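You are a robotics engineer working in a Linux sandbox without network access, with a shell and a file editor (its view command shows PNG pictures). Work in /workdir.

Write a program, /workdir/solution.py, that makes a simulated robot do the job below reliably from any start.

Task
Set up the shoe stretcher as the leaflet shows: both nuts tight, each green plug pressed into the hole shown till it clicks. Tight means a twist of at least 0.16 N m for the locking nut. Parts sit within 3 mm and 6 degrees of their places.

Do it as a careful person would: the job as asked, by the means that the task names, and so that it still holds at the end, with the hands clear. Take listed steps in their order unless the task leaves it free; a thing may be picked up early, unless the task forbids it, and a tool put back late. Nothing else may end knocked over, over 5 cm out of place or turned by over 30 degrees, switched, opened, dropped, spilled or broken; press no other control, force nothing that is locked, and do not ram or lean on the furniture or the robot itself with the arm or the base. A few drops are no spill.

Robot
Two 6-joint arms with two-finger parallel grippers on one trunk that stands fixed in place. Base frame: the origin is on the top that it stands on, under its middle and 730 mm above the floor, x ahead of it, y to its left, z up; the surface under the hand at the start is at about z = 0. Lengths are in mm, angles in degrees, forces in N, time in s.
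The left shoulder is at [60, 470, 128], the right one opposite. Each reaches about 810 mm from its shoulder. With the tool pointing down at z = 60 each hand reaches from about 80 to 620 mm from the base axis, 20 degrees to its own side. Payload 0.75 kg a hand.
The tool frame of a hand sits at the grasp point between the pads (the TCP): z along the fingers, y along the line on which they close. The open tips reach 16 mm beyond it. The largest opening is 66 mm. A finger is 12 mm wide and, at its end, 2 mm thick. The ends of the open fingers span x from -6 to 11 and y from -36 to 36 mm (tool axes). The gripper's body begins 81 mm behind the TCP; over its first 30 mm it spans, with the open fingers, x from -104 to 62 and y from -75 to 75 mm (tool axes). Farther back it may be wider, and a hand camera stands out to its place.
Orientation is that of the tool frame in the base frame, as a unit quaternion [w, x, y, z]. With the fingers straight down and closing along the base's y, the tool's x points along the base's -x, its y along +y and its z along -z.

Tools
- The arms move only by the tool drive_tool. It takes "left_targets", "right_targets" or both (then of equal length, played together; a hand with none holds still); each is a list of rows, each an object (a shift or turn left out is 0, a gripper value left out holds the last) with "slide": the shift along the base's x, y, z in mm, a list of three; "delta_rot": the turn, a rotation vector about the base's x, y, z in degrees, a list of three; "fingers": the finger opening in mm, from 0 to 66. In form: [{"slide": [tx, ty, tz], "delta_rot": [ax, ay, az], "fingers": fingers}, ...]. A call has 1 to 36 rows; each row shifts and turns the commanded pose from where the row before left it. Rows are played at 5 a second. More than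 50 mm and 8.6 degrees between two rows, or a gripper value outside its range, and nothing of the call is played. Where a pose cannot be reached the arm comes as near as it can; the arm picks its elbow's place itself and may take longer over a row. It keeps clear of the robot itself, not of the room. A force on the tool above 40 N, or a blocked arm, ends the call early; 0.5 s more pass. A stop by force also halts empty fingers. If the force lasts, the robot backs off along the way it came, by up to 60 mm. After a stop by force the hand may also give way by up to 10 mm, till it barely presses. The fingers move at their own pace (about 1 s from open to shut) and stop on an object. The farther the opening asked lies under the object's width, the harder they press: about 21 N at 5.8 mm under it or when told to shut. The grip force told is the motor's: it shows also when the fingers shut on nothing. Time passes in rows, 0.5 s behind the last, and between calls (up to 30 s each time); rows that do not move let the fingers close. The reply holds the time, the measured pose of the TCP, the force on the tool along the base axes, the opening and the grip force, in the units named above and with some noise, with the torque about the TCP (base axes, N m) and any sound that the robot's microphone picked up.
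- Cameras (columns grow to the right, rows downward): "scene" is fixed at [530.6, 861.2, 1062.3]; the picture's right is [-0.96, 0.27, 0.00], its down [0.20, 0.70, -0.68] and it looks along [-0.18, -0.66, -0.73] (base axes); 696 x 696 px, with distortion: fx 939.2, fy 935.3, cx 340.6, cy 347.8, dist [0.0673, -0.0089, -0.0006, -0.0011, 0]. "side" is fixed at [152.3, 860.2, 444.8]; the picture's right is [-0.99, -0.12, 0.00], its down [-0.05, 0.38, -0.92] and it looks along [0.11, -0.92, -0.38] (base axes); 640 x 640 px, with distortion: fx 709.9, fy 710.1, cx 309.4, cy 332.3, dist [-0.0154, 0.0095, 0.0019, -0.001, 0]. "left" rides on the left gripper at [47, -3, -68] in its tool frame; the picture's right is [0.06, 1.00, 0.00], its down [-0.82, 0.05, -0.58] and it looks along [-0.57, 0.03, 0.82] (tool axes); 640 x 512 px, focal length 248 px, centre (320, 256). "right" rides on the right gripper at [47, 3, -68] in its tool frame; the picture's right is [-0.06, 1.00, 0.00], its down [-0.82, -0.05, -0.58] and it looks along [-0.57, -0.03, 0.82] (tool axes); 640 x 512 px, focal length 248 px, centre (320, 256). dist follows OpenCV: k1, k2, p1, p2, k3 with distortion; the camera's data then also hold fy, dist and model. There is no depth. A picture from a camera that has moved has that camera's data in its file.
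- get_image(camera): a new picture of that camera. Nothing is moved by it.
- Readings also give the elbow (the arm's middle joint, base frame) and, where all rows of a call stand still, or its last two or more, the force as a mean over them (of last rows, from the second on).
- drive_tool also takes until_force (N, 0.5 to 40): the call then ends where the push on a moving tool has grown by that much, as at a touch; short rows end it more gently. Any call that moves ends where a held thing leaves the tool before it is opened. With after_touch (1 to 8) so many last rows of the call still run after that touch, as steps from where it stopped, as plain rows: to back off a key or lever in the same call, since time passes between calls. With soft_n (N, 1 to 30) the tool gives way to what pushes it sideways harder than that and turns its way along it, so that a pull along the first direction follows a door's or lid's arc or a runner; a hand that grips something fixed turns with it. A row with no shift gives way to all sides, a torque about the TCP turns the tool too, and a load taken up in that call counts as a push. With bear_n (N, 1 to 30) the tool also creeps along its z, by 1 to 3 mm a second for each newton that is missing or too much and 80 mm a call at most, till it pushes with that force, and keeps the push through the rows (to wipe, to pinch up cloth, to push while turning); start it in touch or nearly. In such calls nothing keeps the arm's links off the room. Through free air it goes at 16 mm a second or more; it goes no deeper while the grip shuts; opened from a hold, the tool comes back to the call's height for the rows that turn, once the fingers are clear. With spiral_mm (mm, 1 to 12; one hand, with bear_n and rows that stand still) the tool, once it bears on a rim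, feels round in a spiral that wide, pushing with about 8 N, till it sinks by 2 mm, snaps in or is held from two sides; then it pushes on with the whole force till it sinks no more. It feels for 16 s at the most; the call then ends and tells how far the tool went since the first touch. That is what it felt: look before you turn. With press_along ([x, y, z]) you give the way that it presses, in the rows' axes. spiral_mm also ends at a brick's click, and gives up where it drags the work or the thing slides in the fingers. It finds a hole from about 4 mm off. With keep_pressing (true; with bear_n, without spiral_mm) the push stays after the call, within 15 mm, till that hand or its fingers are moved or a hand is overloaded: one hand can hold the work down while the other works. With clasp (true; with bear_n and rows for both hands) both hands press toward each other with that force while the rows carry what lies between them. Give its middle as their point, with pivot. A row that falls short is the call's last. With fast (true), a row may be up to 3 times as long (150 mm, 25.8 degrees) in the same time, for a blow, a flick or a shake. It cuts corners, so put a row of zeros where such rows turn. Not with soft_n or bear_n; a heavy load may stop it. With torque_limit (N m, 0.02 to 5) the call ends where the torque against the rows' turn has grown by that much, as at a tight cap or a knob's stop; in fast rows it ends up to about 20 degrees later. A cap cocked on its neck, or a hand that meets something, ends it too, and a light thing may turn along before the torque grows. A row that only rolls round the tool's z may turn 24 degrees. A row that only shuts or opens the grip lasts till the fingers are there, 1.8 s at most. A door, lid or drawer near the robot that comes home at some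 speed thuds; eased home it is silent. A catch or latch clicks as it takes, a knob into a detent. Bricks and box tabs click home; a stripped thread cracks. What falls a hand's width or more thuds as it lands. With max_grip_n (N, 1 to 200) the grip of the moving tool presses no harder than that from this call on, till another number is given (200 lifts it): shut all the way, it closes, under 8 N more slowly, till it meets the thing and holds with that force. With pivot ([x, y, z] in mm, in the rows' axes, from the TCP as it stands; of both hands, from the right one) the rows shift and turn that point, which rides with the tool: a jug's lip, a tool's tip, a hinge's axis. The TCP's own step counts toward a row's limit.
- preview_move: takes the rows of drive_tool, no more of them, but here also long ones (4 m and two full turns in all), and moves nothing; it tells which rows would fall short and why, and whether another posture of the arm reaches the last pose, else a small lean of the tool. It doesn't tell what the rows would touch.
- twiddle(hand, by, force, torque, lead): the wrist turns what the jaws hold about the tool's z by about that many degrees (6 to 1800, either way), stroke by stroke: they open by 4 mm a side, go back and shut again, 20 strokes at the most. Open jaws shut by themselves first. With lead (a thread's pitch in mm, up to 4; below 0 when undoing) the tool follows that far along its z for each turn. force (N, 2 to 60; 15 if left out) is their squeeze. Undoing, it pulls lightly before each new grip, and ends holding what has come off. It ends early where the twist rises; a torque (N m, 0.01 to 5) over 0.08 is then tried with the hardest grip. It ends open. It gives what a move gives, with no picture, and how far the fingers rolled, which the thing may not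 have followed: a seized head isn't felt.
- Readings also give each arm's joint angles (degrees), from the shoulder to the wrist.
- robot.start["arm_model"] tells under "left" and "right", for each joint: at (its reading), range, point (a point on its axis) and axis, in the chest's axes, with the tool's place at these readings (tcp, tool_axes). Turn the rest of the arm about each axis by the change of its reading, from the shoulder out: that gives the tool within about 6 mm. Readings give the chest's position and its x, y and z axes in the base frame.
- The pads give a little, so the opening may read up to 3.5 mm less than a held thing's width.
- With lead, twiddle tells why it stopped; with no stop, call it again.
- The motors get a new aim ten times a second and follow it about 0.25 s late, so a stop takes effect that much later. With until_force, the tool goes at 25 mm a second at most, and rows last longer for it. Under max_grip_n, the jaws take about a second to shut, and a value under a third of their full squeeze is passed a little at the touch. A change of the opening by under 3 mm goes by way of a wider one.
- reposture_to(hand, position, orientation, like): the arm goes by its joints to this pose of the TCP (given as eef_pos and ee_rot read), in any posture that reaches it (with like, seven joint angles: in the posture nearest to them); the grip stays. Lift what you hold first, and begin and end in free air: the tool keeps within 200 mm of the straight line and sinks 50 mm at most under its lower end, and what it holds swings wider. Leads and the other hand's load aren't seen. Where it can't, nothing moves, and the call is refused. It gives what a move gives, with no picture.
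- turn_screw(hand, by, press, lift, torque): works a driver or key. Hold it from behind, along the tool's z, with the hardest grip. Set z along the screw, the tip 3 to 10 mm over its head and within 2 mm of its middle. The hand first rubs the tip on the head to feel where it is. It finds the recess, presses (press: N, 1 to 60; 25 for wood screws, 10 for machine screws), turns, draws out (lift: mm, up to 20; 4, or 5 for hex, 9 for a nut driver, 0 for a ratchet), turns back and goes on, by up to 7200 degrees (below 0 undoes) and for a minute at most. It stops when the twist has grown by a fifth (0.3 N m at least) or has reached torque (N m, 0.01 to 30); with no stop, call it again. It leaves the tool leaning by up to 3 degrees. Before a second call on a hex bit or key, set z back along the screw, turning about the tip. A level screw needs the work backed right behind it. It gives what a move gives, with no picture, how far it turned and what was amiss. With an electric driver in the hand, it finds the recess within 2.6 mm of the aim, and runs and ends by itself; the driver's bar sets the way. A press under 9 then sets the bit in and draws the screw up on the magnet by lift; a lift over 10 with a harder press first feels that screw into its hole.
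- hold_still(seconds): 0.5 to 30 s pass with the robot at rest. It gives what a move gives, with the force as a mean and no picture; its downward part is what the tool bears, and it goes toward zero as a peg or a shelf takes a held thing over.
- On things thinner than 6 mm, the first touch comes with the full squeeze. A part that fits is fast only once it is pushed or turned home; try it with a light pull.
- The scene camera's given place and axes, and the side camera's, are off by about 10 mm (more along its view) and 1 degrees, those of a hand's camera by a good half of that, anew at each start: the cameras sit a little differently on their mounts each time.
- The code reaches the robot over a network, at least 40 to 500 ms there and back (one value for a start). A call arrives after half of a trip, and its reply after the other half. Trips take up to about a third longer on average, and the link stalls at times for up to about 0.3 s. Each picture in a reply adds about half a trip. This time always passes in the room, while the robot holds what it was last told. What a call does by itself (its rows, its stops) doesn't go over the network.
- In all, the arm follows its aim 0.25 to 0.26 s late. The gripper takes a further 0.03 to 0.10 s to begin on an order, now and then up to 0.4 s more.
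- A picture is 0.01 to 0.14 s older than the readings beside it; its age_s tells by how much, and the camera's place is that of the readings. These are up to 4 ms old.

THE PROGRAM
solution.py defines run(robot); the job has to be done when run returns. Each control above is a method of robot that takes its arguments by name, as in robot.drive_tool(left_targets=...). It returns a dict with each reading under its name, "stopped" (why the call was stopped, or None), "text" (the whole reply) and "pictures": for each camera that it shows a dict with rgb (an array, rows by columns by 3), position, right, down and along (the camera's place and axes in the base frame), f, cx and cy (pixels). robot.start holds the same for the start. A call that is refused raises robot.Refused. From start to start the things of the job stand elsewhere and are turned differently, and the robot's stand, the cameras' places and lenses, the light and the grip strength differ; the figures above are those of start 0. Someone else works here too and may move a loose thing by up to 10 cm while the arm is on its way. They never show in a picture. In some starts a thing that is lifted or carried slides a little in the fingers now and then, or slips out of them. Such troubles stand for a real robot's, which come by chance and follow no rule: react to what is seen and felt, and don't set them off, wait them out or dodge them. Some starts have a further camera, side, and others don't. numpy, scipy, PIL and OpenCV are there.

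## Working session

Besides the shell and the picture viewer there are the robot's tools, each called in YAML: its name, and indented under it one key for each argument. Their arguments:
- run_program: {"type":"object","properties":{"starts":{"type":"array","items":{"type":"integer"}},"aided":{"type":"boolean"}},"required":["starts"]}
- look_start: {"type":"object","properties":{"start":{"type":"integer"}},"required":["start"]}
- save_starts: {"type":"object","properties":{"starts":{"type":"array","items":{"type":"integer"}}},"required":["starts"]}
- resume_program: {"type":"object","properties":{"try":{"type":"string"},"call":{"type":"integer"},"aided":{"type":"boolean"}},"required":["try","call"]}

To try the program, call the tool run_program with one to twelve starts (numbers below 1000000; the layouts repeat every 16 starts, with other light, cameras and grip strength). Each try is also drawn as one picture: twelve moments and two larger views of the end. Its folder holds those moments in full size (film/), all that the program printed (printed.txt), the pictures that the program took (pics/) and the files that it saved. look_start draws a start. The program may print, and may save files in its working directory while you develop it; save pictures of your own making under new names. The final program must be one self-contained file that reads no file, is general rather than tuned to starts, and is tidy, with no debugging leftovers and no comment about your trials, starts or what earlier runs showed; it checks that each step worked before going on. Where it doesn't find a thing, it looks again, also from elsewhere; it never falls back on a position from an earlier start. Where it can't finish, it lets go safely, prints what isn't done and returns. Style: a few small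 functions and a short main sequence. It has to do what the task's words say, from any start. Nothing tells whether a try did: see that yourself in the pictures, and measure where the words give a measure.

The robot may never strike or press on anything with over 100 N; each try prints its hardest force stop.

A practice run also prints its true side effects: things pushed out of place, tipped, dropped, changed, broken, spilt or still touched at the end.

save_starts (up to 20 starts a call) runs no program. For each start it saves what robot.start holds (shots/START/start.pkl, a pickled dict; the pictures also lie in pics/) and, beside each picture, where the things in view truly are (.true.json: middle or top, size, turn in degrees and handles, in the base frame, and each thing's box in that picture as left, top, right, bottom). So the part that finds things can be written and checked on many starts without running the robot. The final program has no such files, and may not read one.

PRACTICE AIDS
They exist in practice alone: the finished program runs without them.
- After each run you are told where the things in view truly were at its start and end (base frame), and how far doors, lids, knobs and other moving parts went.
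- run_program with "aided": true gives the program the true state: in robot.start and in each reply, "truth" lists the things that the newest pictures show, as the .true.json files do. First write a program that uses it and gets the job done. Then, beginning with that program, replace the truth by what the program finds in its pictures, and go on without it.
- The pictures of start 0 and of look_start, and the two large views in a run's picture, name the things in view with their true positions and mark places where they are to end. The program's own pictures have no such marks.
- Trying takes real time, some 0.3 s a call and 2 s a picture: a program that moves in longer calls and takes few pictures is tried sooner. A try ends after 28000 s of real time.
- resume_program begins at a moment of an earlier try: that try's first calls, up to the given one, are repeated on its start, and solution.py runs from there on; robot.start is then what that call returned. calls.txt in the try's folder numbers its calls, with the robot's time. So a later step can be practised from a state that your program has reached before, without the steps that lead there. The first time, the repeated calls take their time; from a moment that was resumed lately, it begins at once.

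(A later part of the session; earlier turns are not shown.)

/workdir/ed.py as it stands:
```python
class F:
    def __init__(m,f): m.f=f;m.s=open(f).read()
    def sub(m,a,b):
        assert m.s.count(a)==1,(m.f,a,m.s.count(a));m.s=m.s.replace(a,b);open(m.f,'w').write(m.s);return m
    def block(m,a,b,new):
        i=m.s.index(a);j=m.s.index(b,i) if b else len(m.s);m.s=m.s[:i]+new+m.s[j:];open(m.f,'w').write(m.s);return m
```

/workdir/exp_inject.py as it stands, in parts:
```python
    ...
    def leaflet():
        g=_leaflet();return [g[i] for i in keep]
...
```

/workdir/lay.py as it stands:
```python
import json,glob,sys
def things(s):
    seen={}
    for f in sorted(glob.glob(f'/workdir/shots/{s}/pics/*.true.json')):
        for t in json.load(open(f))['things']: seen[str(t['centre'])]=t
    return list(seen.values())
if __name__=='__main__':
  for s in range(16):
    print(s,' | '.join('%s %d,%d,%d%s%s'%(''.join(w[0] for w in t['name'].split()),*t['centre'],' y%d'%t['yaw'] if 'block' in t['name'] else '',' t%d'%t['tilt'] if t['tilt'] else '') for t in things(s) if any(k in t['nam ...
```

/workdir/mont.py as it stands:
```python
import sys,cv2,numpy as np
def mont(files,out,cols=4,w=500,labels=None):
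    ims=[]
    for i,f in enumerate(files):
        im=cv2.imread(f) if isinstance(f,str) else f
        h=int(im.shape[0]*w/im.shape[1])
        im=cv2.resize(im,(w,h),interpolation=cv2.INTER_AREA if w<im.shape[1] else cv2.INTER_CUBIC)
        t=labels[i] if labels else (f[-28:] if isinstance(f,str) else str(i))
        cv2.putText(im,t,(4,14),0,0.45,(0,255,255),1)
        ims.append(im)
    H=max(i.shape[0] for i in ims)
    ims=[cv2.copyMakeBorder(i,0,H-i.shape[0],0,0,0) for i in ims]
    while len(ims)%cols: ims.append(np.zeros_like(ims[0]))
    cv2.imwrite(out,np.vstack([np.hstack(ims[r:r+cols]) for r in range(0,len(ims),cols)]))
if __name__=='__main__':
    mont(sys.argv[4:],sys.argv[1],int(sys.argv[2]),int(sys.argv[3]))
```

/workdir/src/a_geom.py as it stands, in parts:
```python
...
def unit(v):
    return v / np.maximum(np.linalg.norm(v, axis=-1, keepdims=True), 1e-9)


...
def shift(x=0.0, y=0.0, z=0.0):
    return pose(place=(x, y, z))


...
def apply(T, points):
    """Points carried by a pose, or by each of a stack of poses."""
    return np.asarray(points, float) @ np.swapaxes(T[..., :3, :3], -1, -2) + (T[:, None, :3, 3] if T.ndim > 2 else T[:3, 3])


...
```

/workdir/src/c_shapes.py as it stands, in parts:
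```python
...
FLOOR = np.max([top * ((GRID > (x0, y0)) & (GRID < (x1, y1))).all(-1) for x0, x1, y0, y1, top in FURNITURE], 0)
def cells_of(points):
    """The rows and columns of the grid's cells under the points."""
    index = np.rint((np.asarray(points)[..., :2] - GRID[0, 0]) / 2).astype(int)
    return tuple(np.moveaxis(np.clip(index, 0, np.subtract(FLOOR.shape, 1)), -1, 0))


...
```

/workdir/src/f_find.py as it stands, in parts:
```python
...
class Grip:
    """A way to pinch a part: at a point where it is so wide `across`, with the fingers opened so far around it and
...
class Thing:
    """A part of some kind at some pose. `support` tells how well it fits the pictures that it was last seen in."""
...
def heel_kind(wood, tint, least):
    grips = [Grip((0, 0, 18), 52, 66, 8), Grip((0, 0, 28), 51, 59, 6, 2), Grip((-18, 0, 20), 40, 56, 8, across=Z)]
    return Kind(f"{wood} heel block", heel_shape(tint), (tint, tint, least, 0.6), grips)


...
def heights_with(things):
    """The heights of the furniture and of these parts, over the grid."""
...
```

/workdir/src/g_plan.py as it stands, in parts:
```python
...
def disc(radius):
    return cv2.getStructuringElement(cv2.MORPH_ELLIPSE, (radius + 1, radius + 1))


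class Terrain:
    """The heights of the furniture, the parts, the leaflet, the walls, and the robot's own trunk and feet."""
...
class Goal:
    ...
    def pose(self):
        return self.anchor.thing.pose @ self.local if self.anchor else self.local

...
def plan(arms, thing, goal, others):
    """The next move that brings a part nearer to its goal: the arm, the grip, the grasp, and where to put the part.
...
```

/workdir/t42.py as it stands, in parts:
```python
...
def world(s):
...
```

```bash
cd /workdir && cat > t62.py <<'E'
from dv import *
from t42 import world
rng=np.random.default_rng(int(sys.argv[1]));stat={}
for s in range(16):
    arms,things=world(s);goals=leaflet();t0=time.process_time();out=''
    for g in goals:
        loose=[t for t in things if all(t is not h.thing for h in goals)]
        th=max([t for t in loose if t.kind is g.kind],key=lambda t:g.pose[1,3]*t.middle[1]);things.remove(th)
        ter=Terrain(things,arms[0].base);occ=cv2.dilate((heights_with(things)>FLOOR).astype('u1'),disc(10))
        for n in range(4):
            for _ in range(200):
                d=rng.uniform(20,100);a=rng.uniform(0,6.28);T=shift(d*np.cos(a),d*np.sin(a))@th.pose
                P=apply(T,th.kind.skin);h0=ter.heights[0][cells_of(P)]
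                if np.ptp(h0)<1 and not occ[cells_of(P)].any() and h0.max()<20 and P[:,0].min()>-345: break
            else: continue
            T=shift(z=h0.max()-P[:,2].min())@T;t2=Thing(th.kind,T)
            for brush in (0,3,6):
                m=plan(arms,t2,g,[Thing(o.kind,shift(*brush*unit((o.middle-t2.middle)[:2]))@o.pose) if o in loose else o for o in things])
                if m: break
            key=th.kind.name.split()[-2] if 'block' in th.kind.name else th.kind.name
            stat.setdefault(key,[]).append(3 if not m else brush//3)
            if not m: out+=' [%s %s]'%(th.kind.name,t2.middle.round())
        g.thing=Thing(g.kind,g.pose);things.append(g.thing)
    print(s,'%.0fs'%(time.process_time()-t0),out,flush=True)
print({k:(len(v),np.bincount(np.array(v),minlength=4)) for k,v in stat.items()})
E
python3 t62.py 1 > /tmp/a.txt & python3 t62.py 2 > /tmp/b.txt; wait; grep -h "\[" /tmp/a.txt /tmp/b.txt
```

```text
0 17s  [dark heel block [  46. -451.   20.]]
1 31s  [pale heel block [ 40. 450.  20.]]
2 8s  [plug [-122. -432.   14.]]
8 7s  [short pale toe block [-278.   77.   26.]]
10 7s  [pale heel block [ 67. 451.  20.]]
14 19s  [long pale toe block [-262.   76.   26.]]
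15 18s  [short dark toe block [-179. -417.   26.]]
{'heel': (128, array([125,   0,   0,   3])), 'locking nut': (128, array([128,   0,   0,   0])), 'toe': (256, array([253,   0,   0,   3])), 'plug': (256, array([255,   0,   0,   1]))}
8 7s  [short pale toe block [-280.   88.   26.]]
9 15s  [plug [ -79. -597.   10.]]
11 21s  [short pale toe block [-257.   26.   26.]]
{'heel': (128, array([128,   0,   0,   0])), 'locking nut': (128, array([128,   0,   0,   0])), 'toe': (256, array([254,   0,   0,   2])), 'plug': (256, array([255,   0,   0,   1]))}
```

```bash
cd /workdir && python3 - <<'E'
from ed import F
F('src/f_find.py').sub('''    grips = [Grip((0, 0, 18), 52, 66, 8), Grip((0, 0, 28), 51, 59, 6, 2), Grip((-18, 0, 20), 40, 56, 8, across=Z)]''','''    grips = [Grip((0, 0, 18), 52, 66, 8), Grip((0, 0, 28), 51, 59, 6, 2), Grip((0, 0, 31), 50, 59, 5, 5),
             Grip((-18, 0, 20), 40, 56, 8, across=Z)]''')
E
for s in 57 61; do n=$(grep -n "does not go in" runs/024_start$s/log.txt | cut -d: -f1); sed -n "$((n-75)),$((n+22))p" runs/024_start$s/log.txt | grep -v "toe block sup\|look#" | cut -c1-170; echo; done
```

```text
      lower [0.1 0.1 6.9 0.7 0.1 0.1] F 2.7
      lower [ 0.1 -0.   6.4  0.7  0.1  0.1] F 4.3
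      lower [-0.1 -0.3  5.9  0.9  0.   0.2] F 8.7
      lower [-0.1 -0.3  5.8  0.9  0.   0.2] F 9.8
      lower [-0.2 -0.2  5.6  1.1  0.1  0.1] F 11.0
      lower [-0.2 -0.3  5.6  1.1  0.1  0.2] F 15.4
      lowered 5.6 open 18.2 grip 29.3 F [-3.3  5.8 15.4]
    peck (0, 1.4) gap 5.6 open 18.6 grip 29.0 F [-0.4  2.6 -0.8]
    #128 held sup 1.02 d [-0.2 -0.   0.  -0.  -0.2  0. ] off [-1.4  1.8 20.2  1.3  0.1  0.5] | true [-0.1  0.  -0.8] t4
    #129 held sup 1.05 d [-0.1  0.1  0.1 -0.  -0.2  0. ] off [-0.2 -0.2 12.9 -0.3 -0.3 -0.2] | true [-0.4 -0.3 -1.5] t5
      lower [-0.1  1.2 12.9 -0.3 -0.3 -0.2] F -0.8
      lower [ 0.6 -0.2 11.5 -0.9 -0.   0.2] F 1.4
      lower [ 1.6  0.5  7.6 -0.4  0.   0.2] F 0.8
      lower [ 0.1  0.5  7.  -0.6  0.7  0.1] F 6.0
      lower [ 0.2  0.4  7.  -0.7  0.7  0.1] F 8.9
      lower [ 0.3  0.5  6.8 -0.7  0.8  0.1] F 11.4
      lower [ 0.4  0.9  6.5 -0.6  0.9  0.1] F 14.8
      lowered 6.5 open 18.7 grip 29.0 F [-5.6 11.7 14.8]
    peck (0, -1.4) gap 6.5 open 18.4 grip 28.6 F [-0.4  3.7 -1. ]
    #130 held sup 1.05 d [ 0.  -0.  -0.1  0.   0.   0. ] off [-0.8  0.6 20.1 -0.2  1.1  0.3] | true [ 0.1 -0.  -0.7] t3
    #131 held sup 1.05 d [-0.1 -0.   0.  -0.  -0.1  0. ] off [-0.8  0.5 11.6  0.  -0.2 -0.1] | true [ 0.5 -0.5 -1.2] t3
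      lower [-1.9 -0.5 11.5 -0.  -0.2 -0.1] F 1.4
      lower [ 0.2 -0.8 11.5 -0.2 -0.5  0. ] F 3.3
      lower [ 0.2 -0.4  9.9 -0.  -0.5 -0.2] F 2.3
      lower [-0.  -0.   7.3  0.4 -0.4 -0.4] F 2.8
      lower [-0.  -0.1  6.7  0.4 -0.4 -0.4] F 4.8
      lower [-0.  -0.   6.5  0.4 -0.4 -0.4] F 5.4
      lower [-0.1 -0.1  6.3  0.5 -0.2 -0.4] F 10.2
      lower [-0.  -0.1  6.3  0.7 -0.3 -0.4] F 12.5
      lowered 6.3 open 18.7 grip 29.2 F [-4.1  8.2 12.5]
    peck (1, 1) gap 6.3 open 18.7 grip 29.2 F [-1.3  2.   0.6]
    #132 held sup 1.05 d [ 0.  -0.1 -0.1  0.   0.  -0. ] off [-0.7  2.6 20.5  1.  -0.1 -0.3] | true [ 0.2 -0.2 -1.1] t1
    #133 held sup 1.05 d [ 0.  -0.  -0.1  0.  -0.   0. ] off [ 0.9  1.1 12.3  0.3 -0.5  0. ] | true [ 0.6 -0.5 -0.9] t2
      lower [ 2.   2.1 12.2  0.3 -0.5 -0. ] F 2.1
      lower [ 0.5  1.7 11.2  0.1  0.2  0.3] F 2.0
      lower [-1.  -1.6  7.6 -0.3  0.6 -0.4] F 2.6
      lower [ 0.7  0.4  6.9  0.2  0.3 -0.1] F 3.0
      lower [ 0.8  0.7  6.8 -0.1  0.8  0.2] F 11.5
      lower [ 0.8  0.5  6.9 -0.4  1.3 -0.1] F 10.1
      lower [ 0.8  0.4  7.  -0.7  1.7  0. ] F 16.5
      lowered 7.0 open 18.5 grip 29.1 F [ 0.9  6.1 16.5]
    peck (-1, -1) gap 7.0 open 18.5 grip 29.3 F [ 1.2 -0.5  2.5]
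    #134 held sup 1.05 d [-0.   0.1  0.  -0.  -0.1  0. ] off [-1.9  0.8 19.4 -0.3  1.7  0.2] | true [ 0.1 -0.3 -1. ] t3
    #135 held sup 1.05 d [-0.1 -0.   0.1  0.  -0.1  0. ] off [-0.9  0.6 12.1  0.5 -0.3 -0. ] | true [-0.5 -0.9 -1.8] t3
      lower [-1.9  1.6 12.   0.5 -0.3 -0. ] F 2.1
      lower [ 0.3 -0.5 11.7 -0.2 -0.7 -0. ] F 0.7
      lower [ 0.  -0.6  9.8  0.  -0.8 -0. ] F 3.1
      lower [-0.2  0.   7.5  0.3 -0.6  0. ] F 3.5
      lower [-0.3  0.   7.3  0.3 -0.5  0. ] F 4.5
      lower [-0.2 -0.1  7.3  0.3 -0.5  0. ] F 7.3
      lower [ 0.  -0.5  7.1  0.3 -0.5  0. ] F 12.4
      lowered 7.1 open 18.5 grip 28.9 F [-4.2  6.7 12.4]
    peck (1, -1) gap 7.1 open 18.5 grip 28.7 F [ 0.8 -2.3  3.2]
    #136 held sup 1.05 d [ 0.  0. -0. -0.  0.  0.] off [ 0.3 -0.9 20.5  0.7 -0.5  0.1] | true [ 0.3 -0.3 -1.3] t3
    #137 held sup 1.05 d [-0.  0.  0.  0. -0.  0.] off [-0.4 -0.2 12.1 -0.2 -0.2 -0. ] | true [-0.4 -0.2 -1.8] t3
      lower [ 0.6 -1.2 12.1 -0.2 -0.2 -0.1] F 2.5
      lower [ 0.4  0.5 11.   0.4 -0.2 -0.2] F 1.6
      lower [ 1.  -0.5  7.8  0.2  0.   0.2] F 3.3
      lower [0.4 0.7 6.5 0.2 0.7 0.2] F 3.0
      lower [ 0.5  0.3  6.3 -0.   1.   0.1] F 4.3
      lower [ 0.5  0.2  6.3 -0.   1.   0.1] F 9.3
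      lower [0.4 0.2 6.1 0.1 1.1 0.1] F 11.6
      lower [0.4 0.1 6.1 0.1 1.1 0.2] F 15.4
      lowered 6.1 open 18.5 grip 28.5 F [-2.9  6.9 15.4]
    peck (-1, 1) gap 6.1 open 18.5 grip 29.3 F [-1.1  2.9 -0.1]
  TROUBLE the plug does not go in
    #138 held sup 1.05 d [-0.5 -0.1  0.1 -0.  -1.5 -0. ] off [ 1.8  3.1 20.2 -0.1 -1.6  0.2] | true [-1.5 -0.1 -0.1] t3
    #139 held sup 1.05 d [-0.   0.   0.  -0.  -0.1 -0. ] off [ 0.2 -0.3  7.3  0.  -0.2 -0.1] | true [-2.2 -0.7  0.8] t2
      lower [ 0.2 -0.3  7.3  0.  -0.2 -0.1] F 0.0
      lower [ 1.5 -0.3  6.1  0.1 -0.2 -0. ] F 0.4
      lower [-0.6  0.2  4.8  0.3  0.4  0.1] F -0.2
      lower [-1.2 -0.1  3.7  0.3  0.7  0.1] F 0.1
      lower [-1.4 -0.8  1.6  0.2  1.  -0. ] F 0.5
      lower [-0.5  0.1  1.5  0.8  0.7  0.1] F 2.4
      lower [-1.1  0.2  0.1  0.7  1.   0. ] F 0.1
      lowered 0.1 open 18.5 grip 29.1 F [-3.2  1.4  0.1]
    peck (0, 0) gap 0.1 open 18.5 grip 29.1 F [-3.2  1.4  0.1]
    #140 plug sup 1.05 at [ -0.9 315.8  10.9] t0 d [-0.9 -0.2 -1.1] | true [-2.1 -0.8  1.2] t0
CHECK call 1049 cpu 85
      sunk 1.05 1.04 [ 0.  -0.8  0.8]
    #145 plug sup 1.05 at [ -3.  316.3  11.8] t0 d [-2.1  0.4  1. ] | true [-0.  -1.3  0.3] t0
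  move t1474 plug left [ 1.   0.1  0.9 -7.5  0. ] [ -3. 316.  26.] -> [-76.  98.  64.] tilt 0
    #146 plug sup 1.05 at [ -2.7 315.2  11.7] t0 d [ 0.3 -1.1 -0.1] | true [-0.3 -0.2  0.4] t0
    #147 plug sup 1.05 at [ -2.6 315.1  12. ] t0 d [ 0.1 -0.1  0.3] | true [-0.4 -0.1  0.1] t0
    at [-0.7  0.2 -0.4 -0.  -0.2 -0.3]

    #130 held sup 1.02 d [ 0.1 -0.1 -0.  -0.  -0.1  0. ] off [-0.4  1.  12.6  0.5 -0.3  0.2] | true [-0.2 -0.  -0.9] t2
      lower [-0.8  2.4 12.6  0.5 -0.3  0.2] F 0.1
      lower [-0.5  1.8 12.6  0.4 -0.6  0. ] F 1.0
      lower [-0.4  2.9  9.7  0.4 -0.5  0.6] F -0.1
      lower [ 0.1  0.5  7.7 -0.3 -0.6  0.3] F 0.5
      lower [ 0.2  0.9  7.5 -0.3 -0.6  0.5] F 4.1
      lower [ 0.3  0.5  7.6 -0.7 -0.7 -0.3] F 4.8
      lower [ 0.3  0.5  7.6 -0.8 -0.8 -0.3] F 9.5
      lower [ 0.2  0.5  7.6 -1.1 -0.7 -0.3] F 10.5
      lower [ 0.2  0.5  7.6 -1.2 -0.7 -0.3] F 14.3
      lowered 7.6 open 18.5 grip 27.2 F [-2.7 -2.8 14.3]
    peck (0, -1.4) gap 7.6 open 18.6 grip 26.6 F [-0.2 -0.4  0.6]
    #131 held sup 1.04 d [-0.2  0.1 -0.  -0.1 -0.7  0. ] off [-0.1 -1.2 20.  -1.1 -1.2 -0.5] | true [ 0.2 -0.1 -0.3] t3
    #132 held sup 1.04 d [ 0.1 -0.  -0.  -0.  -0.1  0. ] off [ 0.2 -0.3 13.   0.2 -0.1  0. ] | true [ 0.4 -0.  -0.3] t3
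      lower [-0.9 -1.2 13.   0.1 -0.1  0. ] F 1.6
      lower [ 0.9 -0.6 11.   0.3 -0.6  0.2] F 3.4
      lower [ 0.3 -0.8  9.1  0.3 -0.4 -0.1] F 2.7
      lower [-0.1  0.   7.8  0.4 -0.3 -0.2] F 6.0
      lower [-0.   0.1  7.7  0.6 -0.  -0.2] F 6.7
      lower [ 0.1  0.1  7.7  0.6 -0.1 -0.2] F 9.2
      lower [ 0.2  1.2  7.5  0.6 -0.1 -0.1] F 11.1
      lower [ 0.1 -0.1  7.7  0.  -0.1  0. ] F 13.0
      lowered 7.7 open 18.6 grip 27.0 F [-1.8  0.1 13. ]
    peck (1, 1) gap 7.7 open 18.6 grip 26.9 F [-0.6 -0.8  0. ]
    #133 held sup 1.04 d [-0.   0.  -0.  -0.  -0.1 -0. ] off [ 0.9  0.5 18.8 -0.3 -0.  -0.1] | true [ 0.6  0.2 -0.2] t3
    #134 held sup 1.04 d [ 0.  -0.   0.  -0.  -0.1 -0. ] off [ 0.4 -0.2 12.8  0.1 -0.2  0.1] | true [ 0.1  0.4 -0.2] t3
      lower [ 1.3  0.9 12.9  0.1 -0.2  0.2] F 0.8
      lower [ 0.3  1.4 13.5  0.5 -0.2 -0.3] F 1.1
      lower [ 0.3 -0.2 12.4 -0.  -0.1  0.3] F 3.3
      lower [ 0.3 -0.2  9.2 -0.3  0.   0.1] F 3.0
      lower [-0.2 -0.7  7.7 -0.5  0.1  0.1] F 2.9
      lower [-0.1  0.4  7.5 -0.3  0.1  0. ] F 7.2
      lower [-0.1  0.5  7.5 -0.3  0.1  0. ] F 9.3
      lower [ 0.   0.9  7.5 -0.3  0.1  0.1] F 11.1
      lower [ 0.1 -0.3  7.6 -0.6  0.1 -0.1] F 13.3
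      lowered 7.6 open 18.5 grip 27.1 F [-2.4 -3.5 13.3]
    peck (-1, -1) gap 7.6 open 18.5 grip 27.4 F [-0.6 -0.2  0.3]
    #135 held sup 1.01 d [-0.1  0.1  0.  -0.  -0.1 -0. ] off [-1.3 -1.9 19.1 -1.   0.2 -0.3] | true [ 0.6 -0.  -0.4] t4
    #136 held sup 1.01 d [ 0.  -0.   0.1 -0.  -0.1  0. ] off [-1.1  0.5 11.9  0.5  0.4 -0.1] | true [ 0.2  0.6 -1.2] t3
      lower [-2.1  1.5 11.9  0.5  0.4 -0.1] F -0.5
      lower [ 0.3 -0.5 12.4  0.1 -0.4 -0. ] F 1.2
      lower [ 0.5 -1.1 11.5 -0.1 -0.4  0.2] F 3.6
      lower [-0.2 -1.7  7.2 -0.5 -0.   0. ] F 0.6
      lower [ 0.5  0.2  7.   0.  -0.2 -0. ] F 8.2
      lower [ 1.   0.1  6.9  0.  -0.2 -0. ] F 8.9
      lower [ 1.2 -0.7  6.5  0.2  0.6  0.1] F 11.0
      lower [ 1.2 -0.6  6.5  0.5  1.3 -0.1] F 10.2
      lower [ 1.1 -0.8  6.5  1.   2.1 -0.3] F 11.9
      lower [ 1.  -0.6  6.2  1.4  3.  -0.1] F 15.2
      lowered 6.2 open 18.2 grip 26.7 F [ 0.  -6.7 15.2]
    peck (1, -1) gap 6.2 open 18.2 grip 27.1 F [1.1 1.2 3.2]
    #137 held sup 1.03 d [-0.1  0.1  0.  -0.1 -0.2 -0. ] off [ 1.7 -2.1 19.   1.   3.  -0.2] | true [-0.1  0.4 -0.2] t6
    #138 held sup 1.04 d [ 0.1 -0.  -0.1 -0.  -0.  -0. ] off [-0.7 -0.  15.3  0.2  0.2  0.1] | true [-0.2  0.8 -0.6] t3
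      lower [ 0.1 -1.  15.3  0.3  0.1  0.2] F -0.9
      lower [ 0.4  2.  15.1  1.1 -0.1 -0. ] F 0.3
      lower [-0.   2.2 12.6  1.   0.2 -0. ] F 1.0
      lower [-0.4  0.   9.8  0.2  0.4 -0. ] F -0.1
      lower [-0.4  0.6  8.4  0.3  0.4 -0. ] F 2.0
      lower [ 1.1  2.9  7.3  0.5 -0.1  0.1] F 5.7
      lower [-0.3  0.1  7.4 -0.5 -0.2 -0.2] F 5.5
      lower [-0.3  0.2  7.3 -0.5 -0.2 -0. ] F 10.8
      lower [-0.2  0.3  7.3 -0.5 -0.2 -0.2] F 11.0
      lower [-0.2  0.3  7.3 -0.6 -0.2 -0.2] F 14.0
      lowered 7.3 open 18.6 grip 27.6 F [-3.8 -5.4 14. ]
    peck (-1, 1) gap 7.3 open 18.7 grip 26.9 F [1.2 2.8 1.9]
  TROUBLE the plug does not go in
    #139 held sup 1.05 d [-0.2 -0.1 -0.2  0.   0.2 -0. ] off [-0.9  0.4 24.  -0.3 -0.2  0. ] | true [ 3.   1.6 -0.9] t4
    #140 held sup 1.04 d [ 0.3 -0.  -0.2  0.   0.4  0. ] off [-0.3 -0.1  8.  -0.1  0.1  0.1] | true [ 3.3  3.  -1.9] t4
      lower [-0.3 -0.   8.  -0.1  0.1  0.1] F 2.0
      lower [-1.2 -0.1  5.9 -0.2  0.2  0.1] F 1.0
      lower [-0.8 -1.7  5.  -0.4  0.  -0.1] F 2.8
      lower [ 1.2 -0.6  2.8 -0.3 -0.3 -0. ] F 2.3
      lower [-0.5 -0.4  1.6 -0.4 -0.1  0.1] F 3.0
      lower [-0.3 -0.3  1.6 -0.4 -0.2 -0.2] F 7.4
      lower [-0.2 -0.2  1.5 -0.4 -0.2 -0.2] F 9.3
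      lower [-0.1  0.1  1.6 -0.2 -0.2 -0.2] F 12.7
      lowered 1.6 open 18.7 grip 26.8 F [-2.  -4.4 12.7]
    peck (0, 0) gap 1.6 open 18.7 grip 27.2 F [-0.1 -2.9 -0.2]
    #141 plug sup 1.04 at [-204.9  -34.8    2.3] t1 d [ 1.  -0.7  2.3] | true [ 3.   2.8 -2.2] t0
      TIGHT ROUTE -599 [0 0] [-23. 574. 262.] [-22. 112. 148.]
CHECK call 1158 cpu 81
      sunk 1.05 1.02 [ 0.5 -0.1 -0.4]
    #146 plug sup 1.05 at [-204.4  -32.6    0.6] t0 d [ 0.6  2.1 -1.8] | true [ 2.4  0.6 -0.5] t0
  move t1442 plug right [ 0.7  0.1  0.6 -7.5  0. ] [-204.  -33.   15.] -> [-33.  48.  74.] tilt 0
```

```bash
cd /workdir && ls && wc -l src/*.py && cat mk.sh && cat exp.py | head -30
```

```text
ba.py
devlib.py
devlog.py
dl.sh
dv.py
ed.py
exp.py
exp_inject.py
geo.py
lay.py
mk.sh
mock.py
mock0.py
mont.py
pics
plot.py
runs
shots
sm.sh
solution.py
src
src_bak5
start0
t1.py
t10.py
t11.py
t12.py
t13.py
t14.py
t15.py
t16.py
t17.py
t18.py
t19.py
t2.py
t20.py
t21.py
t22.py
t23.py
t24.py
t25.py
t26.py
t27.py
t28.py
t29.py
t3.py
t30.py
t31.py
t32.py
t33.py
t34.py
t35.py
t36.py
t37.py
t38.py
t39.py
t4.py
t40.py
t41.py
t42.py
t43.py
t44.py
t45.py
t46.py
t47.py
t48.py
t49.py
t5.py
t50.py
t51.py
t52.py
t53.py
t54.py
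t55.py
t56.py
t57.py
t58.py
t59.py
t6.py
t60.py
t61.py
t62.py
t7.py
t8.py
t9.py
tl.sh
tmp
   77 src/a_geom.py
  210 src/b_fit.py
  101 src/c_shapes.py
   33 src/d_kin.py
  269 src/e_arm.py
  194 src/f_find.py
  155 src/g_plan.py
  368 src/h_work.py
  117 src/i_main.py
 1524 total
cd /workdir; cat src/[a-y]_*.py devlog.py $1 > solution.py; python3 -c "import runpy;runpy.run_path('solution.py')"
def run(robot):
    robot=Spy(robot);b=Bench(robot);L,R=b.arms
    L.swing_to(hand_at(200,600,260));R.swing_to(hand_at(300,-300,260));R.rest()
    rng=np.random.default_rng(0);out=[];P=hand_points(44)
    while len(out)<700:
        T=hand_at(rng.uniform(90,330),rng.uniform(-600,200),rng.uniform(15,130),rng.uniform(-180,180),rng.uniform(-55,55)*rng.choice([1,1,.3]))
        a=R.chain.angles(T,12)
        if not ((a>[-150,-95,28,-120,22,-163])&(a<[150,64,165,120,120,163])).all(): continue
        Q=apply(T,P)
        if Q[:,2].min()<2: continue
        df=np.hypot(Q[:,0]-60,Q[:,1]+470)[Q[:,2]<200].min();dt=np.hypot(Q[:,0],Q[:,1]).min()
        if not (40<df<120 if len(out)%2 else 35<dt<130): continue
        tools=[R.chain.tool(x) for x in np.linspace(R.aim,a,14)]
        rows=[dict(slide=list(s[:3]),delta_rot=list(s[3:])) for s in map(difference,tools,tools[1:])];rows[0]['fingers']=44.
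        try: txt=robot.r.preview_move(right_targets=rows)['text']
        except robot.Refused as e: txt='REFUSED %s'%e
        out.append((T,a,txt))
    pickle.dump(out,open('prev.pkl','wb'))
```

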